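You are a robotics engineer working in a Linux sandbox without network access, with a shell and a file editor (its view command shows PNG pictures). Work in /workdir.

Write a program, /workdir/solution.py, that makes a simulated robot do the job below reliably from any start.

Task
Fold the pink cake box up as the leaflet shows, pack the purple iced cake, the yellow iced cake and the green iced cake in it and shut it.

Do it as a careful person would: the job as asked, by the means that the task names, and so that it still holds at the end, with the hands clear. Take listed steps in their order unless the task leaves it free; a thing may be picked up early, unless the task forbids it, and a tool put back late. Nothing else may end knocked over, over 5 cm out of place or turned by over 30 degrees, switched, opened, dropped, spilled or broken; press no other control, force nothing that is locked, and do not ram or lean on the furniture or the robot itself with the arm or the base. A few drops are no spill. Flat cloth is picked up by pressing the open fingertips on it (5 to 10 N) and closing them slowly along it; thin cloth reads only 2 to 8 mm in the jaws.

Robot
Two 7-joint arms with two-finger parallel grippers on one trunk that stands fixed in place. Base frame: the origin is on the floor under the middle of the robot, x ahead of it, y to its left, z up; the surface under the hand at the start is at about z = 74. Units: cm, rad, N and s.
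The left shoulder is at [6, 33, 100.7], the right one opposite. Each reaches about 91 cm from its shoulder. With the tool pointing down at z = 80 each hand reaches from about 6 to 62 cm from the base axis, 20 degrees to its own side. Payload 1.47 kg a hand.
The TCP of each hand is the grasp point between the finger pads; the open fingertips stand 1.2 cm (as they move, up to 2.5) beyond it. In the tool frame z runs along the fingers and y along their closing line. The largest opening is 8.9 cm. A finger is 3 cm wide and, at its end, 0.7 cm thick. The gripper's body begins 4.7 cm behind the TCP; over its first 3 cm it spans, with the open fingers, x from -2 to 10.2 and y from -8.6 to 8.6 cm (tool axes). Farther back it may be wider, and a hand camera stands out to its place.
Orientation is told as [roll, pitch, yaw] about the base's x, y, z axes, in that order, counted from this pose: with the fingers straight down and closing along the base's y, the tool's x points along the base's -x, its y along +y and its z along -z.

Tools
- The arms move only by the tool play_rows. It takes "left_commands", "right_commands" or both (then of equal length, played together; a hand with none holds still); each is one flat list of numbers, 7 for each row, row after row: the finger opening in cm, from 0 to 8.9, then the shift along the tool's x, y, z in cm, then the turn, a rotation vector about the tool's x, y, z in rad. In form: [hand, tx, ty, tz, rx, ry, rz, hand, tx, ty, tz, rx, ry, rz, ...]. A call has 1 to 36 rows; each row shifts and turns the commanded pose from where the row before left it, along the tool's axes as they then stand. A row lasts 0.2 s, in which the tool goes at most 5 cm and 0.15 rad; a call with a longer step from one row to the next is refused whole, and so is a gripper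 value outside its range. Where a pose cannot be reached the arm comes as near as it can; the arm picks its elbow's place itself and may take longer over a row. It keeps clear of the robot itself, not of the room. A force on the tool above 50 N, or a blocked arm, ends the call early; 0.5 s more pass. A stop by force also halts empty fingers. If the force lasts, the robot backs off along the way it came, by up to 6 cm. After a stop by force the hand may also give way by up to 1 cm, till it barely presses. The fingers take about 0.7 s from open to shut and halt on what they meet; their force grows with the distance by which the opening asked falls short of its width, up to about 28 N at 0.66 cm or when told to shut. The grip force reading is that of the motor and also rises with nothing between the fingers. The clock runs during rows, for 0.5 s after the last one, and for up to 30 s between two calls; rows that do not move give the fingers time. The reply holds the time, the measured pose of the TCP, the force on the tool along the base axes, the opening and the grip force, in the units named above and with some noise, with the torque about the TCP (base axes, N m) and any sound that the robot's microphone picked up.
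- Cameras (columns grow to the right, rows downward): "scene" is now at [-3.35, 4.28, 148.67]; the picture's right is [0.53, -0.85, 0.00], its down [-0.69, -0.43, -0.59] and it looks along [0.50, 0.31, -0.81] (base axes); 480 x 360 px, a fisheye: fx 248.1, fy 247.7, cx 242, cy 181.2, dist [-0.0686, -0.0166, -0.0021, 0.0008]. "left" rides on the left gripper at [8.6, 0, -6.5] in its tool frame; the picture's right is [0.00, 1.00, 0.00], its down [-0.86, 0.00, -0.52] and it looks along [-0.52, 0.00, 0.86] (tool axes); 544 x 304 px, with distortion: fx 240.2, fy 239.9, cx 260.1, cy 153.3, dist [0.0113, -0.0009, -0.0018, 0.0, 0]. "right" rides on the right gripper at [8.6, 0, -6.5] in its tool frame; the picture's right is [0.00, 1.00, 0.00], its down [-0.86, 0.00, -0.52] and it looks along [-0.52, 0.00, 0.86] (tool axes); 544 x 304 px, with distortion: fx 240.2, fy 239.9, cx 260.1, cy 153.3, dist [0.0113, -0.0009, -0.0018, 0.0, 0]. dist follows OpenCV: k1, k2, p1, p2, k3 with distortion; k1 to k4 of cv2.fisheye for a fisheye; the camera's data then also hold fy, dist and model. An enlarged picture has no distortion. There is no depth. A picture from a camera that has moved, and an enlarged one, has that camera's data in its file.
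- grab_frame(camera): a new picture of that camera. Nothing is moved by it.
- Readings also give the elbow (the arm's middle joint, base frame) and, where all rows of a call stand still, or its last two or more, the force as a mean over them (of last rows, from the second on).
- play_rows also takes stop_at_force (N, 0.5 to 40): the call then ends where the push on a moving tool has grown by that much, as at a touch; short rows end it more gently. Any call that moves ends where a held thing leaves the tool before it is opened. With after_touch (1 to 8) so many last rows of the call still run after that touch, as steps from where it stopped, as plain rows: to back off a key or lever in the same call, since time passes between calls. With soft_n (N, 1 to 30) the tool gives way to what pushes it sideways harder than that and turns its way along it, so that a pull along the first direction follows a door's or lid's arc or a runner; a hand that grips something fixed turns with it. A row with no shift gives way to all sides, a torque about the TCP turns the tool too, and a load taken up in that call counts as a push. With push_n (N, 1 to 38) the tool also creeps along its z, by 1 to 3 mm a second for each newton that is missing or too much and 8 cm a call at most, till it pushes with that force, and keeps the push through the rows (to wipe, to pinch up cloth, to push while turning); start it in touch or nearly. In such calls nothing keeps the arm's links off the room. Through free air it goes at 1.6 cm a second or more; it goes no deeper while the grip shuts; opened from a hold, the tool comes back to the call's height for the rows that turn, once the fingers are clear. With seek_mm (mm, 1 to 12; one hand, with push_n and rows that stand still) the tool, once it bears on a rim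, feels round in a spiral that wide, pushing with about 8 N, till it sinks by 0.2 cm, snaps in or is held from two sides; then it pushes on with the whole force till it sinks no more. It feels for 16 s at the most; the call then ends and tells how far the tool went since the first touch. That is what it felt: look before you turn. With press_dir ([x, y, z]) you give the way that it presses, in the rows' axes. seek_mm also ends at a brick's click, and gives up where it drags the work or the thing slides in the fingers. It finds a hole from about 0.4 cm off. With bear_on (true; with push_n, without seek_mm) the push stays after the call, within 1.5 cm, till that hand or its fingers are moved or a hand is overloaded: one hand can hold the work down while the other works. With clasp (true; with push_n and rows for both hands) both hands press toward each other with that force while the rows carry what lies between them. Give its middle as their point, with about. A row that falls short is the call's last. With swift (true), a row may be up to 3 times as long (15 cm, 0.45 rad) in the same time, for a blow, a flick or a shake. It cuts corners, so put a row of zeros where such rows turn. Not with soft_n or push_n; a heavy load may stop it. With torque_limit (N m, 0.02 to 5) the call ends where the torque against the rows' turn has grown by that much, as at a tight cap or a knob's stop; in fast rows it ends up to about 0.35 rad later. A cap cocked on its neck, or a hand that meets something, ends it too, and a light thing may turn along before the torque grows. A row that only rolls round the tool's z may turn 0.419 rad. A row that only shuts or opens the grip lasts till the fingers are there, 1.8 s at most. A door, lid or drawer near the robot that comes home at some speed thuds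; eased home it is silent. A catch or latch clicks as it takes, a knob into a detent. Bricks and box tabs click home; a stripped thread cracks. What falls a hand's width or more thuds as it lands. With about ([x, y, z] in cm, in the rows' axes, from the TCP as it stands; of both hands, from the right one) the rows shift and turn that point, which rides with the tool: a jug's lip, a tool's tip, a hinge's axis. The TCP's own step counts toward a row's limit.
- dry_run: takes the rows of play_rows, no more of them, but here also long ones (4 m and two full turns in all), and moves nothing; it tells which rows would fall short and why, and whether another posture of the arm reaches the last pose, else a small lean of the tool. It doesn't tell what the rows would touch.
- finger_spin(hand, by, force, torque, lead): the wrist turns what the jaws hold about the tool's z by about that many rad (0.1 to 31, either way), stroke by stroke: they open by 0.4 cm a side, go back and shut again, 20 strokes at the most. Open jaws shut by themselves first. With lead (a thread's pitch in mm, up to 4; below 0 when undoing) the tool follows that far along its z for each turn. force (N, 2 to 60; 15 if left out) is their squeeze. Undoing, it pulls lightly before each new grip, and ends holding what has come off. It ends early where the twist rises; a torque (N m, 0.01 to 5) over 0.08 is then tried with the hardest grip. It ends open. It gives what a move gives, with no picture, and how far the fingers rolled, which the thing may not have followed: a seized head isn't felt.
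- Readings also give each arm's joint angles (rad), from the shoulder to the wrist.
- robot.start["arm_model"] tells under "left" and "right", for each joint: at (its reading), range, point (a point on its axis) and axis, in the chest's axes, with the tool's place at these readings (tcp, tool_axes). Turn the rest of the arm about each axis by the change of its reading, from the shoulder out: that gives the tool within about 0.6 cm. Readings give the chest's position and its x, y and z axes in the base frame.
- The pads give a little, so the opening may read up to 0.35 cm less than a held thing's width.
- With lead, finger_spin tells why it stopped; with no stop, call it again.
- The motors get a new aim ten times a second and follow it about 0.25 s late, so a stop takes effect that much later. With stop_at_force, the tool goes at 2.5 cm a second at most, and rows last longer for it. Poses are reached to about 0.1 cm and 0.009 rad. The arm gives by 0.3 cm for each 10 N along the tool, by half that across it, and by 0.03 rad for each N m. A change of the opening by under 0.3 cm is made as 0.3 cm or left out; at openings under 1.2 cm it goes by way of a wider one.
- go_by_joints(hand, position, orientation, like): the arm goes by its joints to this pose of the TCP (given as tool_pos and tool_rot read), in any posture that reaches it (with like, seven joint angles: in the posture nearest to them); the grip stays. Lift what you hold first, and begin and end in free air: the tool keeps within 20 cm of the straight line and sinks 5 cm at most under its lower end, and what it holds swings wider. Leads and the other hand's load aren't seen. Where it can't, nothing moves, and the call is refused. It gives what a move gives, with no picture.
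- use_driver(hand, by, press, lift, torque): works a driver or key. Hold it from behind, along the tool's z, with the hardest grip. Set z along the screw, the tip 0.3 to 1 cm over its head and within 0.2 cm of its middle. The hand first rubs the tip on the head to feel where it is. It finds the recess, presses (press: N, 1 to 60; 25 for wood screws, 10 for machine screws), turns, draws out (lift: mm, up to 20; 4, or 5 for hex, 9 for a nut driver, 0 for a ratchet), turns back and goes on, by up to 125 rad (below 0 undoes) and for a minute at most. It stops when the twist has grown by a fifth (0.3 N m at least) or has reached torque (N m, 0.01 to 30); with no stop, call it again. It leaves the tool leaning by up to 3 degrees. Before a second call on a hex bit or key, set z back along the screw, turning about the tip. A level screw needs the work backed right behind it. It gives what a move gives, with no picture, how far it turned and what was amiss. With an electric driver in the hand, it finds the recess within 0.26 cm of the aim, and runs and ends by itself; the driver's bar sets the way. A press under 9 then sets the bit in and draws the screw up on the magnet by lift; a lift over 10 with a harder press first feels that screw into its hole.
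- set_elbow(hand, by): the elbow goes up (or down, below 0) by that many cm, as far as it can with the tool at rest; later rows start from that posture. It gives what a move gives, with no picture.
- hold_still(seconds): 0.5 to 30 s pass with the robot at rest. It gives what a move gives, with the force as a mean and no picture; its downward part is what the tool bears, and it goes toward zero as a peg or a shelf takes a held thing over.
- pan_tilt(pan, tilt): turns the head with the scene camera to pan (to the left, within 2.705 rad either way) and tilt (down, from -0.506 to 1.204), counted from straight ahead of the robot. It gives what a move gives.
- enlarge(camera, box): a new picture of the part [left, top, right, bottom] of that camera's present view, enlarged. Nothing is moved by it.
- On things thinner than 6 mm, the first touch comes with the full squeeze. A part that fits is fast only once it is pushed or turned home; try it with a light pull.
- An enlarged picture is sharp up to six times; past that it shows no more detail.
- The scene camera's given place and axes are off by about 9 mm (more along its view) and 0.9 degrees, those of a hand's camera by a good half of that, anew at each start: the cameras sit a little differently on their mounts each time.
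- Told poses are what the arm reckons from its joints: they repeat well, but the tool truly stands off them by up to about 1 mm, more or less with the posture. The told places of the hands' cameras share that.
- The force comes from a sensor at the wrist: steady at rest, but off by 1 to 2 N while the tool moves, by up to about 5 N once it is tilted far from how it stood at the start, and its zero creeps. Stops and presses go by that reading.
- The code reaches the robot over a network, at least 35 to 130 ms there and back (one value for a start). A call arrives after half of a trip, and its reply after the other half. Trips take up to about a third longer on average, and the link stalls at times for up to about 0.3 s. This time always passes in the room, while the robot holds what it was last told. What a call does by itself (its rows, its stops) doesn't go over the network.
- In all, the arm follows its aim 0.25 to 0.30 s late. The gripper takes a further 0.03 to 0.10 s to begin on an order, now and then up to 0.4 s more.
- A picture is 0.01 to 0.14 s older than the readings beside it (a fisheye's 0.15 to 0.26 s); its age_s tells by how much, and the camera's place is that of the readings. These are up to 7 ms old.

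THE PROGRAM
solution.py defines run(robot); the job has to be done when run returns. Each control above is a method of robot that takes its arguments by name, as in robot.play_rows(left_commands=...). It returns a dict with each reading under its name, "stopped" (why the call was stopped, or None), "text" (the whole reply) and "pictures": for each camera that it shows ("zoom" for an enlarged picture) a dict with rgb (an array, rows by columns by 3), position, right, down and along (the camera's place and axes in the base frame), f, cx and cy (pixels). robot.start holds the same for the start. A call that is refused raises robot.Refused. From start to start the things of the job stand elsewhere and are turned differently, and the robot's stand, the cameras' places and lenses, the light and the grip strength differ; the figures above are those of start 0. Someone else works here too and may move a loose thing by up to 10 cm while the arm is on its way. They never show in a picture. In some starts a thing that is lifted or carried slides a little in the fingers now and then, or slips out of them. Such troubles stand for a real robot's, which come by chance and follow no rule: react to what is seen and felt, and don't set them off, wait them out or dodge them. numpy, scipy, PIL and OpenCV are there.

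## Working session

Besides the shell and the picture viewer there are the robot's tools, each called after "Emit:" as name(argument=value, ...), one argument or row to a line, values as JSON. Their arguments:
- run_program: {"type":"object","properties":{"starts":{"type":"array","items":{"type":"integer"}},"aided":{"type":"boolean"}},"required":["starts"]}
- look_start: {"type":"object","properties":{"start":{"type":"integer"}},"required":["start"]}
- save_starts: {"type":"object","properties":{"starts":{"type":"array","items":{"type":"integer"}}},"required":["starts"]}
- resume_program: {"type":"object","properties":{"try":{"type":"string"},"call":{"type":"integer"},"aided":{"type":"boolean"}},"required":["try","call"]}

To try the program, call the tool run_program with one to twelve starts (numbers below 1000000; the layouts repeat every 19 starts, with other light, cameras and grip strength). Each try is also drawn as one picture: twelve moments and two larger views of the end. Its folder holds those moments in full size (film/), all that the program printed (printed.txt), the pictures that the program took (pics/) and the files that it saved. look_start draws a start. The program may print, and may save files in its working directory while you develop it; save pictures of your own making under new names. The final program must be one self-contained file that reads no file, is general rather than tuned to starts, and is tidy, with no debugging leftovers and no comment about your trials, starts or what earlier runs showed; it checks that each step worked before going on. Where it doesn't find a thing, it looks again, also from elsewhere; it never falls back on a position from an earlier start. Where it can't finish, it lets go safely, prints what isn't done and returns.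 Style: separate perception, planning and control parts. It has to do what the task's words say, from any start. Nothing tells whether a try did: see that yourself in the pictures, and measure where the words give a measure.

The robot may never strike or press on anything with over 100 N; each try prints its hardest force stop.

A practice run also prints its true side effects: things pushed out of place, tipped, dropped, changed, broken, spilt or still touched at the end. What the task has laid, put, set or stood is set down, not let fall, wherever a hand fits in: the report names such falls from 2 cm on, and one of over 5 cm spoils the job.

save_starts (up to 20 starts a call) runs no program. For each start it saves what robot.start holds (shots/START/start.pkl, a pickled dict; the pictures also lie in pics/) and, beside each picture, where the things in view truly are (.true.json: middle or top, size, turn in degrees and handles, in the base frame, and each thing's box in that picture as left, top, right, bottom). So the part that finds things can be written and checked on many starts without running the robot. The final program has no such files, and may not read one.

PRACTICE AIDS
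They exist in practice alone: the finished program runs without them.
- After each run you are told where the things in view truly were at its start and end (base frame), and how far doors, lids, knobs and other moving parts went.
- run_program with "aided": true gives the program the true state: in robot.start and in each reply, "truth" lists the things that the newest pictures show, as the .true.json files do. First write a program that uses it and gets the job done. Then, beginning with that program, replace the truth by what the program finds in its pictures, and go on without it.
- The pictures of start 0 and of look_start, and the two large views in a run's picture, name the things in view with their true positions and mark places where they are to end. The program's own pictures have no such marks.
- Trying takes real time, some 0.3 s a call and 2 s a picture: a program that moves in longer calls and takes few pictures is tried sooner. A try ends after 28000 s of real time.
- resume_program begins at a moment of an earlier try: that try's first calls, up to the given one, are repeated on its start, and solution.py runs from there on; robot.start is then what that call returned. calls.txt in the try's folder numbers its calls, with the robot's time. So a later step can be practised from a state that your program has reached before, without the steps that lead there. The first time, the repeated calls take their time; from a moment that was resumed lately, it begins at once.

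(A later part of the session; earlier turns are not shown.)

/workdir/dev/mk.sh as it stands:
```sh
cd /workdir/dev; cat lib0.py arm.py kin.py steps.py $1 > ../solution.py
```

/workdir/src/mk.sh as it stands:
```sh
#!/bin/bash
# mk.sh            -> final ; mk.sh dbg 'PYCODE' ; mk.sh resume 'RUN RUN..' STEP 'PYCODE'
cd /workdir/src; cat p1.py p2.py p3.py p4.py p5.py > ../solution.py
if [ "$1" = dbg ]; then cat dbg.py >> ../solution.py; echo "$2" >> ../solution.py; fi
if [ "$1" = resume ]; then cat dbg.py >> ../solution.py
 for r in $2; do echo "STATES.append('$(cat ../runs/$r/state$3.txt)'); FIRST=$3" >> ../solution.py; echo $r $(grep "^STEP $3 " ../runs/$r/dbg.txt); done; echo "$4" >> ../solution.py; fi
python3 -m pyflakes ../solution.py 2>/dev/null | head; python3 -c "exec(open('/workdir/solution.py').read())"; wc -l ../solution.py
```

```bash
cd /workdir && cat src/p5.py
```

```text
# ======================================================================================================
# The job
# ======================================================================================================

class Job:
    ATTEMPTS = 6

    def __init__(self, robot):
        self.box = Box(Frame(45, 15, NOMINAL_TABLE))
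        self.rig = Rig(robot, self.box)
        self.left, self.right = self.rig.hands[LEFT], self.rig.hands[RIGHT]
        self.table = self.goal = self.hold = None
        self.cakes = {}

    def steps(self):
        def folds(*names):
            return [(f'fold the {name}', self.fold, name) for name in names]

        return [('find the blank and the cakes', self.survey),
                ('slide the blank into place', self.place_blank),
                *folds('near side', 'far side', 'far back ear', 'near back ear', 'far front ear', 'near front ear'),
                ('raise the front wall', self.raise_front_wall),
                ('roll the inner wall over the ears', self.roll_inner_wall),
                *folds('near wing', 'far wing', 'flap'),
                ('raise the back wall', self.raise_back_wall),
                *[(f'pack the {colour} cake', self.pack, colour) for colour in CAKES],
                ('shut the lid', self.shut_lid)]

    def run(self):
        steps = self.steps()
        while steps and self.persist(*steps[0]):
            steps.pop(0)
        print('Not done: ' + ', '.join(step[0] for step in steps) if steps else 'The box is folded, packed and shut.')

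    def persist(self, title, action, *arguments):
        for _ in range(self.ATTEMPTS):
            try:
                action(*arguments)
                return True
            except Trouble as trouble:
                print(f'Could not {title}: {trouble}')
                self.stand_clear()
        return False

    # -------------------------------------------------------------------------------- hands at rest

    def other(self, hand):
        return self.left if hand is self.right else self.right

    def rest(self, hand):
        x, y, z = self.box.frame.to_world(MIDDLE)
        y = min(y + 25, self.rig.wall - 12) if hand is self.left else y - 33
        hand.jump(self.rig.local(vec(np.clip(x - 3, 36, 46), y, z + 18), stance(-180)))

    def pin(self, hold):
        """Have the box held down in that way; returns the free hand."""
        holder = self.rig.hands[hold.side]
        if self.hold is not hold:
            self.unpin()
            self.rest(self.other(holder))
            holder.jump(Pose(hold.spot + 12 * UP, hold.rot, 0))
            self.locate(self.left, self.right)
            self.hold = hold
            holder.hold_down(hold)
        return self.other(holder)

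    def unpin(self):
        if self.hold:
            holder = self.rig.hands[self.hold.side]
            self.rest(self.other(holder))
            self.hold = None
            holder.let_up()

    def stand_clear(self):
        """After trouble: let go of everything and draw both hands back."""
        first = self.other(self.rig.hands[self.hold.side]) if self.hold else self.left
        self.hold = None
        for hand in (first, self.other(first)):
            with suppress(Trouble):
                hand.withdraw()

    # ------------------------------------------------------------------------------------- looking

    def close_up(self):
        return self.rig.zoom(np.concatenate([slab[0] for slab in self.box.slabs().values()]))

    def locate(self, *hands):
        """Bring the box's frame up to date, from the head camera and these hands' cameras."""
        def fits(reaches):
            for _ in range(3):
                before = self.box.frame
                share, length = fit_box(self.box, pictures, reaches=reaches)
                if norm(before.to_world(BLANK) - self.box.frame.to_world(BLANK)).max() < 0.4:
                    break
            return share > 0.55 and length > 25

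        pictures, known = [hand.look() for hand in hands] + [self.close_up()], self.box.frame
        if not fits((1.2, 0.5, 0.3)):
            self.box.frame, _ = search_box(self.rig.look(SCENE), self.box)
            pictures[-1] = self.close_up()
            if not fits((2.5, 1.2, 0.5, 0.3)):
                self.box.frame = known
                raise Trouble('the box is not where it was, and is not to be seen')
        return pictures

    def measure(self, name, pictures, lowest, highest):
        angle = measure_crease(self.box, pictures, name, lowest, highest)
        self.box.set_angle(name, angle)
        return angle

    def views(self, hand, *spots):
        """A picture for each (shift in y from the blank's middle, bearing of the camera)."""
        pictures = []
        for shift, bearing in spots:
            target = self.box.frame.to_world(MIDDLE) + (0, shift, 0)
            hand.jump(self.rig.local(*view_pose(target, bearing, 25, hand.arm.shoulder)))
            pictures.append(hand.look())
        return pictures

    def calibrate(self, pictures):
        for picture in pictures:
            learn_cast(picture, self.box)
        share, length = fit_box(self.box, pictures, True, (3.5, 2, 1, 0.5, 0.3))
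        if share < 0.75 or length < 150:
            raise Trouble('the pictures of the blank do not agree')

    def see_cake(self, colour, pictures, near, reach):
        """Note where the cake is; ovals that lie in front of the box's panels are print."""
        found = []
        for picture in pictures:
            for cake in find_cakes(picture, colour, near, reach):
                pixel = picture.project(cake.centre + ICING_HIGH * UP)[None, None]
                if self.in_tray(cake) or not covered(silhouette(picture, self.box), pixel).any():
                    found.append(cake)
        if found:
            self.cakes[colour] = min(found, key=lambda cake: cake.misfit)
        return bool(found)

    def in_tray(self, cake):
        return bool(np.all(np.abs(self.box.frame.to_local(cake.centre)[:2]) < (HALF_WIDTH - 1.5, HALF_DEPTH - 1.5)))

    def search_cake(self, colour, pictures=()):
        """Look for a cake all over the table: with the head camera first, then with the hands' cameras."""
        middle = self.box.frame.to_world(MIDDLE)
        if self.see_cake(colour, [*pictures, self.rig.look(SCENE)], middle, 48):
            return
        for hand, shift in ((self.left, 25), (self.right, -25), (self.left, 12), (self.right, -10)):
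            target = vec(middle[0], min(middle[1] + shift, self.rig.wall - 14), middle[2])
            hand.jump(self.rig.local(*view_pose(target, 0, 29, hand.arm.shoulder)))
            pictures = [hand.look(), self.rig.look(SCENE)]
            self.rest(hand)
            if self.see_cake(colour, pictures, middle, 48):
                return
        raise Trouble(f'the {colour} cake is not to be seen')

    # ------------------------------------------------------------------------------- getting ready

    def find_blank(self):
        for pan in (0.25, 0.7, -0.2):
            self.rig.call('pan_tilt', pan=pan, tilt=0.95)
            self.rig.wait(0.5)
            picture = self.rig.look(SCENE)
            self.box.frame, score = search_box(picture, self.box)
            if score > 0.55:
                fit_box(self.box, [picture], reaches=(2, 1))
                return
            self.right.jump(self.rig.local(vec(40, -35, NOMINAL_TABLE + 28), stance(-180)))
        raise Trouble('the blank is not to be seen')

    def survey(self):
        """Find the blank, feel the table's height, calibrate the cameras on the blank and map the table."""
        self.find_blank()
        self.rest(self.right)
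        self.left.jump(self.rig.local(self.box.frame.to_world(MIDDLE + 14 * UP), stance(-180), 0))
        self.left.touch(Pose(MIDDLE + 2.5 * UP), 5)
        touched = self.box.frame.to_world(self.left.pose(measured=True).tip)
        self.box.frame.origin[2] = touched[2] - 2 * HALF - 0.05
        self.left.shift(0, 0, 14)
        pictures = self.views(self.left, (0, 0), (0, -90), (16, -90)) + [self.rig.look(SCENE)]
        pictures += self.views(self.left, (-3, 90))
        self.calibrate(pictures + [self.close_up()])
        if np.any(np.abs(self.box.frame.to_local(touched) - MIDDLE) > (7.5, 19, 1)):
            raise Trouble('the blank has moved')
        self.map_table(pictures)
        self.rest(self.left)
        pictures += self.views(self.right, (-8, 0), (-6, -90)) + [self.rig.look(SCENE)]
        self.rest(self.right)
        pictures += [self.rig.look(SCENE), self.close_up()]
        self.calibrate(pictures)
        for colour in CAKES:
            self.search_cake(colour, pictures)
        self.map_table(pictures)
        self.goal = work_frame(self.table, self.box.frame.origin[2])

    def map_table(self, pictures):
        for colour in CAKES:
            self.see_cake(colour, pictures, self.box.frame.to_world(MIDDLE), 48)
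        self.table = Table(pictures, self.box, self.cakes.values())
        self.rig.wall = self.table.wall

    def place_blank(self):
        """Move the cakes out of the way, and slide the blank stroke by stroke to where it is folded."""
        for _ in range(8):
            self.rest(self.left)
            self.rest(self.right)
            self.locate(self.left, self.right)
            frames = slide_path(self.box.frame, self.goal, self.table)
            pictures = [self.rig.look(SCENE)]
            for colour in CAKES:
                self.see_cake(colour, pictures, self.box.frame.to_world(MIDDLE), 48)
            in_the_way = [colour for colour in CAKES if not out_of_the_way(self.cakes[colour].centre, frames)]
            if in_the_way:
                for colour in in_the_way:
                    hand = self.hand_for(colour)
                    self.take(colour, hand)
                    self.park(colour, hand, frames)
            elif norm(self.box.frame.origin - self.goal.origin) > 1.2 or abs(wrap(self.box.frame.yaw)) > 4:
                self.slide(first_stroke(frames))
            else:
                pictures = self.views(self.left, (0, -90), (0, 90))
                self.rest(self.left)
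                pictures += self.views(self.right, (-5, 180), (-5, 0))
                self.rest(self.right)
                return self.calibrate(pictures + [self.close_up()])
        raise Trouble('the blank does not get there')

    def slide(self, frames):
        """Press on the blank with a fingertip of each hand and take it through these frames."""
        spots = slide_spots(frames, self.rig.wall)
        paths = {hand: slide_poses(frames, spots[side], hand.arm.shoulder) for side, hand in self.rig.hands.items()}
        for hand, (first, *_) in paths.items():
            hand.jump(self.rig.local(first.tip + 10 * UP, first.rot, 0))
        self.locate(self.left, self.right)
        if norm(self.box.frame.origin - frames[0].origin) > 0.8 or abs(wrap(self.box.frame.yaw - frames[0].yaw)) > 3:
            return
        for hand, path in paths.items():
            hand.touch(self.rig.local(path[0].tip + 1.5 * UP), 1.8)
            height = hand.pose().tip[2] - 0.3
            paths[hand] = [self.rig.local(pose.tip + height * UP, pose.rot) for pose in path]
        self.rig.move(paths)
        self.rig.move({hand: [Pose(path[-1].tip + 7 * UP)] for hand, path in paths.items()})
        self.box.frame = frames[-1]

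    # ---------------------------------------------------------------------------------------- cakes

    def hand_for(self, colour):
        middle = self.box.frame.to_world(MIDDLE)
        return self.left if self.cakes[colour].centre[1] > middle[1] else self.right

    def surroundings(self, colour, hand):
        low = [(cake.centre, 3) for other, cake in self.cakes.items() if other != colour]
        corners = np.concatenate([slab[0] for slab in self.box.slabs().values()])
        high = corners[corners[:, 2] > self.box.frame.origin[2] + 6]
        return Surroundings(self.table, hand.arm.shoulder, low, high)

    def take(self, colour, hand):
        """Look at the cake from just above it, grip it gently and lift it."""
        for _ in range(6):
            expected = self.cakes[colour]
            grasp = self.surroundings(colour, hand).grasp(expected)
            hand.jump(self.rig.local(*grasp.at(expected.centre + 8.5 * UP)))
            if not self.see_cake(colour, [hand.look()], expected.centre, 15):
                self.rest(hand)
                self.search_cake(colour)
                continue
            foot, twist = self.cakes[colour].centre, wrap(self.cakes[colour].yaw - expected.yaw, -90, 180)
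            if norm(foot - expected.centre) > 1.5 or abs(twist) > 20:
                continue
            grasp = grasp._replace(yaw=grasp.yaw + twist)
            hand.move(self.rig.local(*grasp.at(foot + CARRY * UP)), STAY)
            hand.come_down(self.rig.local(*grasp.at(foot)), force=4)
            if icing_share(hand.look(), colour, foot) < 0.4:
                hand.shift(0, 0, 8.5)
                continue
            hand.move(Pose(gap=grasp.shut), STAY, STAY, STAY)
            hand.grasp = grasp
            hand.shift(0, 0, CARRY, step=1.5)
            return self.check_held(colour, hand)
        raise Trouble(f'the {colour} cake does not keep still')

    def check_held(self, colour, hand):
        foot = self.box.frame.to_world(hand.pose().tip) - hand.grasp.height * UP
        if icing_share(hand.look(), colour, foot) < 0.4:
            raise Slipped(f'the {colour} cake is not in the hand')

    def carry(self, hand, *feet, step=2.5):
        hand.move(*[Pose(foot + hand.grasp.height * UP) for foot in feet], step=step)

    def set_down(self, colour, hand, foot):
        """Lower the cake to that place in the box's frame, let go, and see that it stands there."""
        self.check_held(colour, hand)
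        self.carry(hand, foot + 0.05 * UP, step=1.2)
        grasp, hand.grasp = hand.grasp, None
        hand.move(Pose(gap=grasp.shut + 1.6), STAY, STAY, Pose(foot + 9 * UP))
        self.cakes[colour] = self.cakes[colour]._replace(centre=self.box.frame.to_world(foot * (1, 1, 0)))
        if icing_share(hand.look(), colour, self.box.frame.to_world(foot)) < 0.4:
            raise Slipped(f'the {colour} cake is not where it was put')

    def park(self, colour, hand, frames):
        """Set the held cake down out of the way."""
        spot = self.surroundings(colour, hand).parking_spot(self.cakes[colour], hand.grasp, frames)
        foot = self.box.frame.to_local(spot)
        self.carry(hand, foot + CARRY * UP)
        self.set_down(colour, hand, foot)

    def pack(self, colour):
        for hand in (self.left, self.right):
            self.rest(hand)
        self.locate(self.right)
        self.search_cake(colour)
        hand, slot = self.hand_for(colour), SLOTS[CAKES.index(colour)]
        self.take(colour, hand)
        if not hand.grasp.fits_tray:
            self.park(colour, hand, [self.box.frame])
            self.take(colour, hand)
        if not hand.grasp.fits_tray:
            raise Trouble('there is no room to take it by its ends')
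        route = route_to_slot(self.box.frame.to_local(self.cakes[colour].centre), slot)
        self.carry(hand, *route[:2])
        hand.jump(hand.pose()._replace(rot=stance(-180)))
        self.carry(hand, *route[2:])
        self.set_down(colour, hand, slot)
        hand.move(*[Pose(point * (1, 1, 0) + 12 * UP) for point in route[:0:-1]])

    # -------------------------------------------------------------------------------------- folding

    def fold(self, name):
        """Fold a side, ear, wing or the flap; bend it further if it springs back too far."""
        fold, is_ear = FOLDS[name], name.endswith('ear')
        hand, bend = self.pin(fold.hold), fold.bend
        for _ in range(2):
            (self.sweep_ear if is_ear else self.bend_over)(hand, name, fold._replace(bend=bend))
            self.box.set_angle(name, 0.58 * bend)
            angle = self.check_fold(hand, name)
            if angle >= fold.least:
                return
            bend += 6
        raise Trouble(f'it stands at {angle:.0f} degrees')

    def check_fold(self, hand, name):
        ears = [ear for ear, panel in PANELS.items() if panel.parent == name]
        for ear in ears:
            self.box.set_angle(ear, -20)
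        pictures = self.locate(hand)
        angle = self.measure(name, pictures, -60 if name.endswith('ear') else 0, 106)
        for ear in ears:
            self.measure(ear, pictures, -60, 30)
        return angle

    def prise(self, hand, lever, start, push, stages, back):
        """Raise a panel that lies flat or nearly, by the pad's friction on its edge, and let it sink back."""
        length, rise = lever.length, lever.length * sin(start)
        edge = length * cos(start) - 0.18 * rise
        idle = hand.touch(lever.at(length + 0.7, 0.7), 1.3, force=2)
        ground = lever.place(hand.pose(measured=True))[1] - 0.05
        hand.move(lever.at(length + 0.7, ground), lever.at(edge - 0.6, ground), step=0.4)
        lever.hinge = lever.hinge + lever.outward * np.clip(lever.place(hand.pose(True))[0] + 0.15 - edge, -0.3, 0.3)
        radius, angle = length + lever.place(hand.pose())[0] - edge, start

        def on_arc(r, a):
            return lever.at(r * cos(a) - 0.18 * rise, ground + r * sin(a) - rise + 0.02 * np.clip(a - start, 0, 12))

        for stage in (stage for stage in stages if stage > start):
            felt = (hand.force() - idle) @ (lever.outward * cos(angle) + UP * sin(angle))
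            if felt < 2:
                raise Trouble('the edge slipped off the pad')
            radius -= np.clip((push - felt) / 16, -0.4, 0.4)
            hand.move(*[on_arc(radius, a) for a in np.linspace(angle, stage, 4)])
            angle = stage
        sinking = [on_arc(radius + (length - 0.1 - radius) * t ** 3, angle + (max(back, start) - angle) * t)
                   for t in np.linspace(0.1, 1, 10)]
        hand.move(*sinking, lever.at(length + 0.7, max(length * sin(back) - rise, ground + 0.15)),
                  lever.at(length + 0.7, ground + 0.15), step=0.6)

    def reach_for(self, hand, lever, name):
        """Bring the hand over a panel's edge and look; returns the angle at which the panel stands."""
        hand.jump(lever.at(lever.length + 0.7, 10))
        pictures = self.locate(hand)
        if name not in self.box.loose:
            self.box.set_angle(name, 0)
            return 0
        return self.measure(name, pictures, 0, 120)

    def bend_over(self, hand, name, fold):
        lever = Lever(name, fold.yaw)
        length, start = lever.length, self.reach_for(hand, lever, name)
        if start < 22:
            self.prise(hand, lever, start, 9 if name == 'flap' else 11, (6, 16, 30, 45, 60), 30)
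        else:
            hand.move(lever.at(length + 0.7, 0.5))
        aim = fold.bend + 4
        hand.move(*[lever.under_edge(a) for a in range(20, 81, 10)],
                  *[lever.on_face(a) for a in np.linspace(90, aim, 8)], step=0.8)
        for _ in range(5):
            out, up = lever.place(hand.pose(measured=True))
            lacking = fold.bend - wrap(heading(out, up - HALF), -90) - 0.5
            if lacking < 1.5 or norm(hand.force()) > 25:
                break
            aim += min(8, 1.3 * lacking)
            hand.move(lever.on_face(aim), step=0.3)
        self.rig.wait(fold.dwell)
        sprung = 0.6 * fold.bend
        hand.move(*[lever.on_face(a) for a in np.linspace(aim, sprung, 7)],
                  *[lever.at(length * cos(sprung) + 0.4, up) for up in (length + 0.3, 10)], step=0.8)

    def sweep_ear(self, hand, name, fold):
        def at(angle, gap=0, up=0):
            return ear_pose(name, fold.yaw, angle, gap, up)

        start = min(-35, self.box.angles[name] - 12)
        hand.jump(at(start, 0.6, 9))
        self.locate(hand)
        hand.move(at(start, 0.6))
        hand.move(*[at(a) for a in np.linspace(start, fold.bend, 14)], step=1.2)
        self.rig.wait(fold.dwell)
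        hand.move(*[at(a) for a in np.linspace(fold.bend, 80, 6)], at(80, up=9), step=1.5)

    def raise_front_wall(self):
        """Stand the front wall up with the inner wall on top of it; it springs back half way."""
        hand, lever = self.pin(FLOOR_BACK), Lever('front wall', -180, 9.15)
        start = self.reach_for(hand, lever, 'front wall')
        if start < 6:
            self.prise(hand, lever, start, 8.5, (4, 12, 22), 2)
        else:
            hand.move(lever.at(lever.length + 0.7, 0.5))
        ways = [lever.under_edge(a, np.interp(a, (40, 61), (0.3, 1)), np.interp(a, (30, 50), (0.55, 0)))
                for a in range(2, 81, 6)] + [lever.on_face(86), lever.on_face(92)]
        hand.move(*ways, STAY, STAY, step=0.8)
        hand.move(*ways[:7:-1], lever.at(6.9, 6.5), lever.at(6.9, 12), step=1)
        self.box.set_angle('front wall', 43)
        angle = self.measure('front wall', self.locate(hand), 0, 100)
        if angle < 30:
            raise Trouble(f'it stands at {angle:.0f} degrees')

    def square_sides(self, hand):
        """Nudge both sides upright, so that their ears lie low enough for the inner wall to pass."""
        for sign in (1, -1):
            above, beside, against = [Pose(vec(sign * x, -3, z), stance(-270), 0)
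                                      for x, z in ((10.9, 11), (10.9, 3.7), (9.05, 3.7))]
            hand.jump(above)
            hand.move(beside)
            hand.move(against, *[STAY] * 5, beside, step=0.6)
            hand.move(above)

    def roll_inner_wall(self):
        """Tip the inner wall over the ears, straddle the wall and squeeze until the tabs click into the floor."""
        hand = self.pin(FLOOR_BACK)
        self.square_sides(hand)
        above, *approach = regaining_wall() if 'inner wall' in self.box.loose else pushing_over()
        hand.jump(above, may_flip=False)
        self.locate(hand)
        hand.move(approach[0])
        hand.move(*approach[1:5], step=0.6)
        self.box.set_angle('wall top', 45)
        self.box.set_angle('inner wall', 55)
        for way in approach[5:] + [straddle(89, 130, 2.55, 2.9), straddle(89, 145, 2.46, 2.8)]:
            hand.move(way, step=0.4, swing=0.06)
            if norm(hand.force()) > 20:
                raise Trouble('the wall jams')
        hand.move(squeeze(2.8, 1.3), STAY, squeeze(2.2, 1.3), STAY, STAY, squeeze(1.6, 1.7), STAY, STAY, step=0.4)
        for height in (2.1, 2.3, 2.5, 2.7):
            hand.move(squeeze(0.9, height)._replace(gap=0), *[STAY] * 5, step=0.4)
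            if hand.read('grip_width') < 1.02:
                break
        hand.move(*[STAY] * 8, push_n=28)
        hand.shift(0, 0, 1, step=0.5)
        hand.move(Pose(gap=3), STAY, squeeze(3, 11), step=1)
        if self.rig.clicks < 2:
            raise Trouble('the tabs did not click home')
        for name, angle in TRAY.items():
            self.box.set_angle(name, angle, loose=False)

    def raise_back_wall(self):
        """With the tray held by its front wall, lift the lid by its flap and push the back wall upright."""
        self.unpin()
        left, right = self.left, self.right
        right.jump(Pose(vec(0, -6.33, 12), stance(-180), 3))
        left.jump(Pose(vec(0, 24, 12), stance(-180), 3.6))
        self.locate(left, right)
        right.move(Pose(vec(0, -6.33, 12)), Pose(vec(0, -6.33, 2)), Pose(gap=0.9), Pose(gap=0), STAY, STAY)
        left.move(Pose(vec(0, 24, 12)), Pose(vec(0, 24, 1.6)))
        left.move(Pose(vec(0, 23.25, 1.6), gap=0), STAY, STAY, STAY, step=0.3)
        lifted = [lifting_flap(angle) for angle in range(0, 49, 6)]
        left.move(*lifted, *lifted[:1:-1], step=1.5)
        tip = left.pose().tip
        left.move(Pose(tip + (0, 0.4, 0), gap=3.6), STAY, Pose(tip + (0, 0.5, 5)))
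        left.move(Pose(vec(0, 26.5, 11), stance(-180, 15, 90), 0), Pose(vec(0, 26.5, 2.5), stance(-180, 20, 90)),
                  Pose(vec(0, 24, 0.9), stance(-180, 28, 90)))
        pushes = [pushing_lid(wall, wall / 8) for wall in range(10, 91, 5)]
        left.move(*pushes, pushing_lid(90, 15), pushing_lid(90, 20), step=1.2)
        self.rig.wait(8)
        left.move(*pushes[:6:-1], Pose(vec(0, 22, 13), stance(-180, 30, 90)), Pose(vec(0, 26, 20), stance(-180)), step=1.2)
        right.move(Pose(gap=3), STAY, Pose(vec(0, -6.33, 12)))
        self.box.set_angle('back wall', 46)
        self.box.set_angle('lid', 6)
        angle = self.measure('back wall', self.locate(right), 0, 100)
        if angle < 30:
            raise Trouble(f'it stands at {angle:.0f} degrees')

    def shut_lid(self):
        """Swing the lid over, bend its flap in behind the inner wall and press the lid home."""
        left, right = self.left, self.right
        self.rest(left)
        right.jump(Pose(vec(0, -8, 12), stance(-180)))
        self.locate(right)
        wall_top = vec(0, -6.15, WALL + 2 * HALF + 0.57)
        right.jump(Pose(wall_top + (0, -2, 8), stance(-180, 62, -90), 0))
        right.touch(Pose(wall_top + 0.6 * UP), 1.5)
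        right.press(8, -0.3 * UP)
        left.move(Pose(vec(0, 26, 18), gap=0), Pose(vec(0, 23, 13), stance(-180, 30, 90)), pushing_lid(38, 5),
                  *[pushing_lid(wall, wall / 8) for wall in range(45, 91, 5)],
                  *[pushing_lid(90, lid, np.interp(lid, (15, 60), (10.4, 6.7))) for lid in range(15, 61, 5)], step=1.5)
        tip = right.pose().tip
        right.move(Pose(tip + (0, 0, 0.6)), Pose(tip + (0, -0.5, 1.1)), Pose(tip + (0, -3.5, 1.1)), step=0.4)
        right.update_aim(True)
        right.move(guiding_flap(60, 60, 2.4, 1.2), step=1)
        right.move(*[guiding_flap(60, *at) for at in ((62, 2.9), (80, 2.7), (95, 2.5), (108, 2.4))], step=0.6)
        stages = np.linspace((60, 108, 2.4), (77, 112, 1.3), 8)
        self.rig.move({left: [pushing_lid(90, lid, 6.7) for lid, _, _ in stages],
                       right: [guiding_flap(*stage) for stage in stages]})
        tip = right.pose().tip
        right.move(Pose(tip + (0, -3, 1)), Pose(tip + (0, -6, 6)), step=1.5)
        for lid in (81, 85, 89, 92):
            left.move(pushing_lid(90, lid, 6.7), step=0.4)
            if norm(left.force()) > 14:
                raise Trouble('the lid jams')
        self.rig.wait(3)
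        left.shift(0, 3, 8, step=1)
        self.rest(left)
        right.jump(Pose(vec(0, -14, 16), stance(-180)))
        self.rig.wait(3)
        for name, angle in SHUT.items():
            self.box.set_angle(name, angle)
        angle = self.measure('lid', self.locate(right), 30, 100)
        if angle < 84:
            raise Trouble(f'it stands at {angle:.0f} degrees')
        self.rest(right)


def run(robot):
    Job(robot).run()
```

```bash
cd /workdir && cat src/p2.py; cat src/dbg.py; cat dev/d.py
```

```text
# ======================================================================================================
# Perception
# ======================================================================================================

# Colours as (log red/green, log blue/green), once a camera's cast is taken off.
PINK = vec(0.33, 0.0)
ICING = {'purple': ((0.09, 0.12), (0.5, 0.7)), 'yellow': ((-0.06, -1.6), (0.32, -0.38)),
         'green': ((-0.7, -1.0), (-0.13, -0.18))}      # lowest and highest, in light and in shade
ICING_LOW, ICING_HIGH = 1.1, 2.3
EDGE, FACE = 120, 240   # grey levels in a drawing of the box

Cake = namedtuple('Cake', 'centre yaw misfit')


class Camera:
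    """What has been learnt about a camera: its colour cast, and its error (turn, shift, swelling of edges)."""

    def __init__(self, name):
        self.name = name
        self.cast = np.zeros(2)
        self.error = np.zeros(7)
        self.spread = vec(*[0.016] * 3, *[0.9] * 3, 0.5) * (1.0 if name == SCENE else 0.6)


class Picture:
    def __init__(self, data, camera):
        self.data, self.camera = data, camera
        self.rgb = cv2.GaussianBlur(np.asarray(data['rgb'], np.float32), (0, 0), 0.7)
        self.axes = vec(data['right'], data['down'], data['along']).T
        self.mount = np.eye(3) if camera.name == SCENE else self.axes

    @property
    def eye(self):
        return self.data['position'] + self.mount @ self.camera.error[3:6]

    def project(self, points):
        axes = Rotation.from_rotvec(self.mount @ self.camera.error[:3]).as_matrix() @ self.axes
        x, y, z = np.moveaxis((points - self.eye) @ axes, -1, 0)
        z = np.maximum(z, 0.3 * np.hypot(x, y) + 1e-6)
        a, b, k = x / z, y / z, self.data.get('dist')
        r2 = a * a + b * b + 1e-12
        if self.data.get('model') == 'fisheye':
            t = np.arctan(np.sqrt(r2))
            gain = t * np.polyval([*k[::-1], 1], t * t) / np.sqrt(r2)
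            a, b = a * gain, b * gain
        elif k is not None:
            gain = np.polyval([k[4], k[1], k[0], 1], r2)
            a, b = (a * gain + 2 * k[2] * a * b + k[3] * (r2 + 2 * a * a),
                    b * gain + 2 * k[3] * a * b + k[2] * (r2 + 2 * b * b))
        focal = self.data['f']
        return np.stack([focal * a + self.data['cx'], self.data.get('fy', focal) * b + self.data['cy']], -1)

    def colours(self, pixels=None):
        """Colours without the cast, at a 2-D array of pixels or of the whole picture; black outside it."""
        rgb = self.rgb if pixels is None else cv2.remap(self.rgb, pixels.astype(np.float32), None, cv2.INTER_LINEAR)
        return rgb / np.exp(vec(self.camera.cast[0], 0, self.camera.cast[1]))

    def colours_at(self, points):
        return self.colours(self.project(points))


def tint(rgb):
    return np.log((rgb[..., ::2] + 4) / (rgb[..., 1:2] + 4))


def is_card(rgb):
    redness, blueness = np.moveaxis(tint(rgb), -1, 0)
    return (redness > 0.14) & (blueness > -0.25)


def is_table(rgb):
    redness, blueness = np.moveaxis(tint(rgb), -1, 0)
    return (blueness - redness > 0.2) & (redness < -0.03) & (blueness > 0.03)


def plan_view(centre, half_x, half_y, cell):
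    """A level grid of points round a centre; rows run along y, columns along x."""
    x, y = np.meshgrid(np.arange(-half_x, half_x + cell / 2, cell), np.arange(-half_y, half_y + cell / 2, cell))
    return centre + np.stack([x, y, 0 * x], -1)


def fill(image, corners, value):
    hull = cv2.convexHull(np.round(np.clip(corners, -4000, 4000) * 16).astype(np.int32).reshape(-1, 2))
    cv2.fillConvexPoly(image, hull, value, cv2.LINE_AA, 4)


def silhouette(picture, box):
    mask = np.zeros(picture.rgb.shape[:2], np.uint8)
    for slab in box.slabs().values():
        fill(mask, picture.project(slab), 255)
    return mask


def covered(mask, pixels):
    return cv2.remap(mask, pixels.astype(np.float32), None, cv2.INTER_NEAREST) > 127


# ------------------------------------------------------------------------------------------ the box

def search_box(picture, box):
    """Match the box's shape over the whole table; returns the best frame and how well it fits (0 to 1)."""
    cell, reach, (x, y, z) = 0.5, 36, box.frame.origin
    grid = plan_view(vec(50, 10, z), 70, 85, cell)
    rgb = picture.colours_at(grid)
    card = (is_card(rgb) & (tint(rgb)[..., 1] < 0.3)).astype(np.float32)
    table = is_table(rgb).astype(np.float32)
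    trial, best = Box(None), (-np.inf, box.frame)
    trial.angles = box.angles
    for yaw in range(-180, 180, 4):
        trial.frame = Frame(x, y, z, yaw)
        shape = np.zeros((int(2 * reach / cell) + 1,) * 2, np.uint8)
        for slab in trial.slabs().values():
            sight = slab - picture.eye
            shadow = picture.eye + sight * (z - picture.eye[2]) / sight[..., 2:]
            fill(shape, ((shadow - trial.frame.origin)[..., :2] + reach) / cell, 255)
        shape = (shape > 127).astype(np.float32)
        ring = cv2.dilate(shape, np.ones((9, 9))) - shape
        score = (cv2.filter2D(card - table, -1, shape) - cv2.filter2D(card, -1, ring)) / shape.sum()
        row, column = np.unravel_index(score.argmax(), score.shape)
        if score[row, column] > best[0]:
            best = (score[row, column], Frame(*grid[row, column], yaw))
    return best[1], best[0]


def learn_cast(picture, box):
    """Take the camera's colour cast from the flat blank."""
    rgb = picture.colours_at(box.frame.to_world(plan_view(MIDDLE, 6, 16, 1)))
    card = is_card(rgb)
    if card.sum() > 60:
        picture.camera.cast = picture.camera.cast + np.median(tint(rgb)[card], 0) - PINK


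def rim_points(box):
    """Points along the edges of the firm panels (box frame), with the edge's direction, the way out of the
    panel, the panel's normal and whether the edge is a crease."""
    rows = []
    for name, (rot, shift) in fold_up(box.angles).items():
        if not box.is_firm(name):
            continue
        outline = PANELS[name].outline
        creases = [p for n, p in PANELS.items() if p.parent and name in (n, p.parent)]
        for start, end in zip(outline, np.roll(outline, -1, 0)):
            length = norm(end - start)
            along = (end - start) / length
            out = np.cross(along, UP)
            out *= np.sign(out @ (start - outline.mean(0)))
            crease = any(abs(((start + end) / 2 - p.hinge) @ p.outward) < 0.01 for p in creases)
            rows += [[rot @ (start + along * s) + shift, rot @ along, rot @ out, rot @ UP, crease * UP]
                     for s in np.arange(0.45, length - 0.3, 0.5)]
    return np.array(rows).transpose(1, 0, 2)


class Outline:
    """The places where one picture shows card meeting table, each paired with a point of the box."""

    def __init__(self, picture, box, rim, reach):
        points, along, out, face, crease = rim
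        world, rot = box.frame.to_world(points), box.frame.rot
        sight = world - picture.eye
        across = np.cross(sight, along @ rot.T)
        across /= norm(across)[:, None]
        across *= np.sign(np.sum(across * (out @ rot.T), 1))[:, None]
        face = face @ rot.T
        swell = -HALF * np.sign(np.sum(face * sight, 1)) * np.sum(face * across, 1)
        swell = np.where(crease[:, 2] > 0, HALF, np.maximum(swell, 0.3 * swell))
        world = world + across * swell[:, None]
        pixels = picture.project(world)
        tangent = picture.project(world + 0.1 * along @ rot.T) - pixels
        normal = tangent[:, ::-1] * (1, -1) / (norm(tangent)[:, None] + 1e-9)
        scale = np.sum((picture.project(world + 0.1 * across) - pixels) * normal, 1) / 0.1
        normal *= np.sign(scale)[:, None]
        clear = 2.5 + np.abs(scale)[:, None, None] * vec(0.15, 0.5)[:, None]
        free = ~covered(silhouette(picture, box), pixels[:, None] + clear * normal[:, None]).any(1)
        free &= (sight @ picture.axes[:, 2] > 0.5 * norm(sight))
        free &= np.all((pixels > 4) & (pixels < vec(*picture.rgb.shape[1::-1]) - 5), 1)
        self.picture, self.points = picture, box.frame.to_local(world[free])
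        self.normal, self.seen, self.misses = normal[free], pixels[free], 0
        if free.any():
            self._find_edges(reach * np.median(np.abs(scale[free])))

    def _find_edges(self, reach):
        """Search along each normal, in half pixels, for card on the inside and table on the outside."""
        gap, count = 7, int(2 * reach) + 2
        steps = np.arange(-count - gap, count + gap + 1) / 2
        rgb = self.picture.colours(self.seen[:, None] + steps[:, None] * self.normal[:, None])
        card, table, redness = is_card(rgb), is_table(rgb), rgb[..., 0] - 1.06 * rgb[..., 1]
        valid = card[:, :-2 * gap] & table[:, 2 * gap:]
        drop = np.where(valid, (redness[:, :-4] - redness[:, 4:])[:, gap - 2:2 - gap], 0)
        first = drop.argmax(1)
        window = np.take_along_axis(redness, first[:, None] + np.arange(2 * gap + 1), 1)
        inside, outside = window[:, :2].mean(1, keepdims=True), window[:, -2:].mean(1, keepdims=True)
        share = np.clip((window - outside) / np.maximum(inside - outside, 1), 0, 1).sum(1)
        offset = steps[first] + (share - 0.5) / 2
        found = drop.max(1) > 2
        self.misses = int(np.sum(~found & (table[:, :gap].all(1) | card[:, -gap:].all(1))))
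        self.seen = (self.seen + offset[:, None] * self.normal)[found]
        self.points, self.normal = self.points[found], self.normal[found]

    def residuals(self, frame):
        pixels = self.picture.project(frame.to_world(self.points))
        return np.sum((pixels - self.seen) * self.normal, 1) + self.picture.camera.error[6]


def fit_box(box, pictures, calibrate=False, reaches=(1.2, 0.5, 0.3)):
    """Move the box's frame onto its outline in the pictures; with calibrate, fit the cameras' errors too.
    Returns the share of the outline that agrees, and its length in points."""
    cameras = list(dict.fromkeys(p.camera for p in pictures)) if calibrate else []
    state = np.concatenate([box.frame.origin, [box.frame.yaw]] + [c.error for c in cameras])
    prior = np.concatenate([state[:4], np.zeros(7 * len(cameras))])
    spread = np.concatenate([(2, 2, 1e-4, 5)] + [c.spread for c in cameras])
    rim = rim_points(box)

    def residuals(values):
        box.frame = Frame(*values[:4])
        for i, camera in enumerate(cameras):
            camera.error = values[4 + 7 * i:11 + 7 * i]
        return np.concatenate([outline.residuals(box.frame) for outline in outlines])

    for reach in reaches:
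        outlines = [Outline(picture, box, rim, reach) for picture in pictures]
        for _ in range(5):
            misfit = residuals(state)
            slope = np.stack([residuals(state + 1e-4 * step) - misfit for step in np.eye(len(state))], 1) / 1e-4
            weight = 1 / (1 + (misfit / (2.5 * reach)) ** 2)
            state = state - np.linalg.solve(slope.T @ (weight[:, None] * slope) + np.diag(spread ** -2.0),
                                            slope.T @ (weight * misfit) + (state - prior) / spread ** 2)
        misfit = residuals(state)
    agreeing = int(np.sum(np.abs(misfit) < 2.5))
    return agreeing / max(1, len(misfit) + sum(outline.misses for outline in outlines)), agreeing


def draw_box(picture, slabs):
    """The box as the picture should show it: the card's faces and cut edges on a black table."""
    image, eye = np.zeros(picture.rgb.shape[:2], np.uint8), picture.eye
    for slab in sorted(slabs.values(), key=lambda s: 10 * s[..., 2].mean() - norm(s.mean((0, 1)) - eye)):
        pixels = picture.project(slab)
        fill(image, pixels, EDGE)
        fill(image, pixels[norm(slab.mean(1) - eye).argmin()], FACE)
    return image


def measure_crease(box, pictures, name, lowest, highest):
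    """The angle of one crease at which the drawn box looks most like the pictures: red on the card's faces,
    and with the pattern of the flutes on its cut edges."""
    seen = []
    for picture in pictures:
        rgb = picture.colours()
        other = cv2.morphologyEx((~is_card(rgb) & ~is_table(rgb)).astype(np.uint8), cv2.MORPH_OPEN, np.ones((7, 7)))
        pattern = np.sqrt(np.abs(cv2.cornerMinEigenVal(np.sqrt(picture.rgb.mean(-1)), 5, 3)))
        seen.append((np.interp(tint(rgb)[..., 0], (-0.1, 0.28), (0, FACE)).astype(np.float32),
                     1 - cv2.dilate(other, np.ones((5, 5))), np.clip(600 * (pattern - 0.15), 0, 300)))

    def misfit(angle):
        slabs, total = box.slabs({**box.angles, name: angle}), 0
        for picture, (redness, usable, flutes) in zip(pictures, seen):
            drawn = draw_box(picture, slabs)
            total += np.sum(np.abs(drawn - redness) * usable) - np.sum(flutes[drawn == EDGE])
        return total

    rough = min(np.arange(lowest, highest + 1, 2.0), key=misfit)
    return min(rough + np.arange(-1.5, 2, 0.5), key=misfit)


# ---------------------------------------------------------------------------------------- the cakes

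def icing_mask(rgb, colour):
    shade, (lowest, highest) = tint(rgb), ICING[colour]
    mask = np.all((shade > lowest) & (shade < highest), -1) & (rgb.max(-1) > 24)
    mask = cv2.morphologyEx(mask.astype(np.uint8), cv2.MORPH_CLOSE, np.ones((5, 5)))
    return cv2.morphologyEx(mask, cv2.MORPH_OPEN, np.ones((5, 5)))


def find_cakes(picture, colour, near, reach):
    """The ovals of that icing within reach of a point on the table that stand free on table or card."""
    cell, middle = 0.1 if reach < 20 else 0.2, (ICING_LOW + ICING_HIGH) / 2
    grid = plan_view(near + middle * UP, reach, reach, cell)
    rgb = picture.colours_at(grid)
    ground = is_table(rgb) | (is_card(rgb) & (tint(rgb)[..., 1] > -0.15))
    bearings = np.arange(0, 360, 10)
    normals = np.stack([cos(bearings), sin(bearings)], 1)
    waves = np.column_stack([normals, cos(2 * bearings), sin(2 * bearings), np.ones(len(bearings))])
    found = []
    for contour in cv2.findContours(icing_mask(rgb, colour), cv2.RETR_EXTERNAL, cv2.CHAIN_APPROX_NONE)[0]:
        if not 11 < cv2.contourArea(contour) * cell ** 2 < 34:
            continue
        edge = grid[contour[:, 0, 1], contour[:, 0, 0]]
        sight = edge.mean(0) - picture.eye
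        smear = sight[:2] / sight[2] * (ICING_HIGH - ICING_LOW) / 2
        support = (edge[:, :2] @ normals.T).max(0) - np.abs(normals @ smear)
        x, y, c, s, radius = shape = np.linalg.lstsq(waves, support, rcond=None)[0]
        misfit = np.std(support - waves @ shape) + abs(radius - 2.5) + abs(np.hypot(c, s) - 0.4)
        ring = np.abs(norm(grid[..., :2] - (x, y)) - 4.8) < 0.5
        if misfit < 0.85 and ground[ring].mean() > 0.45:
            found.append(Cake(vec(x, y, near[2]), heading(c, s) / 2, misfit))
    return found


def icing_share(picture, colour, point):
    """How much of the top of a cake standing at the point shows that icing."""
    return icing_mask(picture.colours_at(plan_view(point + 2.4 * UP, 1.6, 1.6, 0.1)), colour).mean()


# ---------------------------------------------------------------------------------------- the table

class Table:
    """The free table top as the pictures show it, and how far it reaches to each side of the blank."""
    CELL = 0.25

    def __init__(self, pictures, box, cakes):
        middle = box.frame.to_world(MIDDLE)
        self.grid = grid = plan_view(middle, 60, 70, self.CELL)
        free = np.zeros(grid.shape[:2], np.uint8)
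        for slab in box.slabs().values():
            fill(free, (slab - grid[0, 0])[..., :2] / self.CELL, 1)
        free = cv2.dilate(free, np.ones((9, 9))) > 0
        for cake in cakes:
            free |= norm(grid - cake.centre) < 5
        for picture in pictures:
            rgb = picture.colours_at(grid)
            table = is_table(rgb)
            if table.any():
                free |= table & (rgb[..., 2] > 0.55 * np.percentile(rgb[table, 2], 70))
        blocked = cv2.morphologyEx((~free).astype(np.uint8), cv2.MORPH_OPEN, np.ones((5, 5)))
        self.room = cv2.distanceTransform(1 - blocked, cv2.DIST_L2, 5) * self.CELL
        x, y = grid[0, :, 0], grid[:, 0, 1]
        self.front, self.far = self._run(x, middle[0], blocked[np.abs(y - middle[1]) < 12].sum(0))
        self.right, self.left = self._run(y, middle[1], blocked[:, (x > self.front + 3) & (x < self.far - 3)].sum(1))
        self.wall = self.left + 1

    def _run(self, places, start, blocked):
        ends = places[blocked * self.CELL > 3]
        return ends[ends < start].max(initial=places[0]), ends[ends > start].min(initial=places[-1])

    def free_spots(self, radius):
        return self.grid[::4, ::4][self.room[::4, ::4] > radius]


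# ---- DEBUG (not part of the final program)
import pickle, base64, zlib, time, traceback, sys
_print=print; _t=open('trace.txt','w',buffering=1) if __name__!='__main__' else None; _f=open('dbg.txt','w',buffering=1) if __name__!='__main__' else None
def print(*a,**k):
    _print(*a,**{**k,'file':_f})
    if str(a[0]).startswith(('Could','Not done','The box','END')): _print(*a)
np.set_printoptions(precision=2, suppress=True, linewidth=200)
TN={'near side':'left side','far side':'right side','near front ear':'left front ear','far front ear':'right front ear','near back ear':'left back ear','far back ear':'right back ear','near wing':'left lid wing','far wing':'right lid wing','flap':'lid flap'}
AB={'right side':'RS','left side':'LS','right front ear':'RFE','left front ear':'LFE','right back ear':'RBE','left back ear':'LBE','front wall':'FW','wall top':'WT','inner wall':'IW','back wall':'BW','lid':'LID','left lid wing':'LW','right lid wing':'RW','lid flap':'FL'}
G={'n':0,'truth':{},'job':None,'fit':None,'log':[]}
def T(): return f"[{G['n']} {G['job'].rig.readings['time']:.0f}s]"
def angs(only=None): return ' '.join(f"{v}={G['truth'][k]['now']:.0f}" for k,v in AB.items() if k in G['truth'] and (not only or v in only.split()) and abs(G['truth'][k]['now'])>0.5)
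def boxerr(f):
    t=G['truth'].get('pink cake box')
    return f"at {f.origin} {f.yaw:.1f}"+(f" err {f.origin[:2]-t['centre'][:2]} {wrap(f.yaw-t['yaw']):.1f}" if t else '')
_call=Rig.call
def call(self,control,**a):
    G['n']+=1; r=_call(self,control,**a)
    for t in r.get('truth') or []: G['truth'][t['name'].replace('pink cake box ','')]=t
    for ln in r.get('text','').split('\n'):
        if 'heard' in ln: print('   ',T(),ln)
    if r.get('stopped') and 'as much as was asked' not in r['stopped']: print('    STOP',T(),r['stopped'])
    for h in (LEFT,RIGHT):
        if h+'_contact_force' in r and norm(r[h+'_contact_force'])>40: print('    FORCE',T(),h,r[h+'_contact_force'])
    if control=='play_rows':
        for h in (LEFT,RIGHT):
            if h+'_commands' in a:
                H=self.hands[h]; m=H.pose(True); _print(T(),h[0],len(a[h+'_commands'])//7,m.tip,'d',m.tip-H.pose().tip,'g',round(m.gap,2),H.read('gripper_force'),'F',H.force(),'|',angs(TRACE),'|',np.array(H.read('joint angles')),H.read('elbow'),file=_t)
    if control in('play_rows','go_by_joints') and r['left_elbow'][1]>self.wall-13 and ('left_commands' in a or a.get('hand')==LEFT): print('    ELBOW',T(),control[0],len(a.get('left_commands',[]))//7,r['left_elbow'],round(self.wall),np.array(r['left_joint angles']))
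    if control=='go_by_joints':
        e=np.abs(np.array(r[a['hand']+'_joint angles'])-a['like']).max()
        if e>0.5: print('    posture',T(),np.array(a['like']),r[a['hand']+'_joint angles'])
    return r
Rig.call=call
_ua=Hand.update_aim
def ua(self,lost):
    a=self.aim; _ua(self,lost)
    if not lost and self.aim is not a: print('    SHORT',T(),self.side,self.aim[0]-a[0],round(Rotation.from_matrix(a[1].T@self.aim[1]).magnitude(),3),self.read('joint angles'))
Hand.update_aim=ua
def record(kind,box,pictures,**k):
    if KEEP: G['log'].append(dict(kind=kind,n=G['n'],frame=(*box.frame.origin,box.frame.yaw),angles=dict(box.angles),loose=set(box.loose),truth=dict(G['truth']),
        pics=[(p.camera.name,p.camera.cast.copy(),p.camera.error.copy(),{**p.data,'rgb':cv2.imencode('.png',np.asarray(p.data['rgb']))[1]}) for p in pictures],**k))
_fit=fit_box
def fit_box(box,pictures,calibrate=False,reaches=(1.2,0.5,0.3)):
    record('fit',box,pictures,calibrate=calibrate,reaches=reaches)
    r=_fit(box,pictures,calibrate,reaches); print('    fit',T(),''.join(p.camera.name[0] for p in pictures),f'{r[0]:.2f}/{r[1]}',boxerr(box.frame))
    if calibrate: print('      ',*[f"{c.name[0]} {np.degrees(c.error[:3])} {c.error[3:]} {c.cast}" for c in G['job'].rig.cameras.values()])
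    return r
_mc=measure_crease
def measure_crease(box,pictures,name,lo,hi):
    record('crease',box,pictures,name=name,lo=lo,hi=hi)
    a=_mc(box,pictures,name,lo,hi); t=G['truth'].get(TN.get(name,name)); print('    crease',name,a,'true',t and t['now']); return a
measure_crease=measure_crease
_sc=Job.see_cake
def sc(self,colour,pictures,near,reach):
    record('cake',self.box,pictures if reach<20 or colour=='purple' else [],colour=colour,near=near,reach=reach)
    r=_sc(self,colour,pictures,near,reach); c=self.cakes.get(colour); t=G['truth'].get(colour+' iced cake')
    if not r or reach<20 or (t and norm(c.centre[:2]-t['centre'][:2])>1): print('    cake',T(),colour,len(pictures),*((c.centre[:2],round(c.yaw),round(c.misfit,2)) if r else ('NONE',)),*(('err',c.centre[:2]-t['centre'][:2],round(wrap(c.yaw-t['yaw'],-90,180)),t['tilt']) if r and t else (t and t['centre'],)))
    return r
Job.see_cake=sc
_is=icing_share
def icing_share(picture,colour,point):
    record('share',G['job'].box,[picture],colour=colour,point=point)
    r=_is(picture,colour,point); t=G['truth'].get(colour+' iced cake'); print('    share',T(),colour,round(r,2),*((t['centre']-point,t['yaw'],t['tilt']) if t else ()),[G['job'].rig.readings[h+'_gripper_force'] for h in (LEFT,RIGHT)]); return r
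_mt=Job.map_table
def mt(self,pictures):
    record('table',self.box,pictures); _mt(self,pictures); t=self.table; print('    table',vec(t.front,t.far,t.right,t.left))
Job.map_table=mt
_hd=Hand.hold_down
def hd(self,*a,**k): _hd(self,*a,**k); print('    hold',T(),self.force(),self.strain)
Hand.hold_down=hd
_touch=Hand.touch
def touch(self,*a,**k):
    r=_touch(self,*a,**k)
    if VERBOSE: print('    touch',T(),self.side[0],self.pose(True).tip,self.force()-r)
    return r
Hand.touch=touch
def state(job):
    r=job.rig
    return base64.b64encode(zlib.compress(pickle.dumps(dict(n=G['n'],start={k:START[k] for k in('arm_model','chest position','chest axes')},frame=(*job.box.frame.origin,job.box.frame.yaw),angles=job.box.angles,loose=job.box.loose,
        cams={k:vars(c) for k,c in r.cameras.items()},wall=r.wall,hands={k:(h.aim,h.gap,h.strain) for k,h in r.hands.items()},readings={k:v for k,v in r.readings.items() if k not in('pictures','truth','arm_model')},
        cakes={k:tuple(c) for k,c in job.cakes.items()},goal=job.goal and tuple(job.goal.origin),hold=[k for k,v in globals().items() if v is job.hold and v is not None],
        table=job.table and {**vars(job.table),'grid':job.table.grid[::4,::4].astype('f4'),'room':job.table.room[::4,::4].round(1).astype('f2')},overview=r.overview and {**r.overview.data,'rgb':None})))).decode()
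def restore(robot,s):
    s=pickle.loads(zlib.decompress(base64.b64decode(s))); robot.start={**s['readings'],**s['start']}; job=Job(robot); r=job.rig; G['n']=s['n']
    job.box.frame=Frame(*s['frame']); job.box.angles=s['angles']; job.box.loose=s['loose']; r.wall=s['wall']
    for k,c in s['cams'].items(): vars(r.cameras[k]).update(c)
    for k,h in s['hands'].items(): r.hands[k].aim,r.hands[k].gap,r.hands[k].strain=h
    job.cakes={k:Cake(*c) for k,c in s['cakes'].items()}; job.goal=s['goal'] and Frame(*s['goal']); job.hold=globals()[s['hold'][0]] if s['hold'] else None
    if s['table']:
        job.table=Table.__new__(Table); vars(job.table).update(s['table'])
        for k in('grid','room'): setattr(job.table,k,getattr(job.table,k).astype(float).repeat(4,0).repeat(4,1))
    if s['overview']: r.overview=Picture({**s['overview'],'rgb':np.zeros((360,480,3),'u1')},r.cameras[SCENE])
    return job
def run(robot):
    global START
    STATE=STATES and min(STATES,key=lambda s:abs(pickle.loads(zlib.decompress(base64.b64decode(s)))['readings']['time']-robot.start['time']))
    job=restore(robot,STATE) if STATE else Job(robot); START=robot.start; G['job']=job; t0=time.time()
    steps=job.steps(); persist=job.persist; Job.ATTEMPTS=TRIES
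    def p(title,*a):
        i=[s[0] for s in steps].index(title); open(f'state{i}.txt','w').write(state(job))
        print(f'STEP {i}',T(),title,f'real {time.time()-t0:.0f} cpu {time.process_time():.0f}'); r=persist(title,*a); print('   =',angs()); return r
    job.persist=p; job.steps=lambda: steps[FIRST:LAST]
    try: (EXTRA(job) if EXTRA else job.run())
    except Exception: traceback.print_exc(file=sys.stdout); traceback.print_exc(file=_f)
    print('END',T(),f'real {time.time()-t0:.0f}')
    if KEEP: pickle.dump(G['log'],open('log.pkl','wb'))
STATES=[]; TRACE=None; FIRST=0; LAST=None; KEEP=True; VERBOSE=True; TRIES=Job.ATTEMPTS; EXTRA=None
import sys,re,glob
# d.py RUNPATTERN [first step [last step]] : only the lines that are not routine
a=int(sys.argv[2]) if len(sys.argv)>2 else 0; z=int(sys.argv[3]) if len(sys.argv)>3 else 99; full=len(sys.argv)>4
for f in sorted(glob.glob(f'/workdir/runs/{sys.argv[1]}/dbg.txt')):
    print('#####',f.split('/')[3]); step=0; head=None
    for l in open(f):
        l=l.rstrip(); m=re.match(r'STEP (\d+)',l)
        if m: step=int(m.group(1)); head=l.split(' real')[0]; continue
        if not a<=step<=z: continue
        s=l.strip(); n=[float(x) for x in re.findall(r'-?\d+\.?\d*',s.split('err')[-1])]
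        if not full:
            if s.startswith('fit') and float(s.split('/')[0].split()[-1])>0.7 and ('err' not in s or (max(map(abs,n[:2]))<0.2 and abs(n[2])<1.2)): continue
            if s.startswith('crease') and 'None' not in s and abs(n[0]-n[1])<5: continue
            if s.startswith(('l [','table','hold','touch','Not done')) or s=='=': continue
            if s.startswith('=') and step not in (7,8,9,12,13,17): continue
            if s.startswith('SHORT') and step in(3,6,9,10,11,12,13): continue
            if s.startswith('share') and n[2]>0.7: continue
            if s.startswith('cake') and 'err' in s and max(map(abs,n[:2]))<0.25 and abs(n[2])<4: continue
            if 'held thing left' in s and step in(1,9,14,15,16): continue
        if head: print(head); head=None
        print('  ',re.sub(r' +',' ',s.replace('; the commanded pose is now the measured one',''))[:200])
```

```bash
cd /workdir && src/mk.sh dbg 'TRIES=3; VERBOSE=False'; nproc; free -g; df -h /workdir | tail -1; du -sh runs
```

```text
1731 ../solution.py
2
               total        used        free      shared  buff/cache   available
Mem:               3           0           3           0           0           3
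Swap:              0           0           0
/dev/vda        252G  2.6G   79G   4% /
1.2G	runs
```

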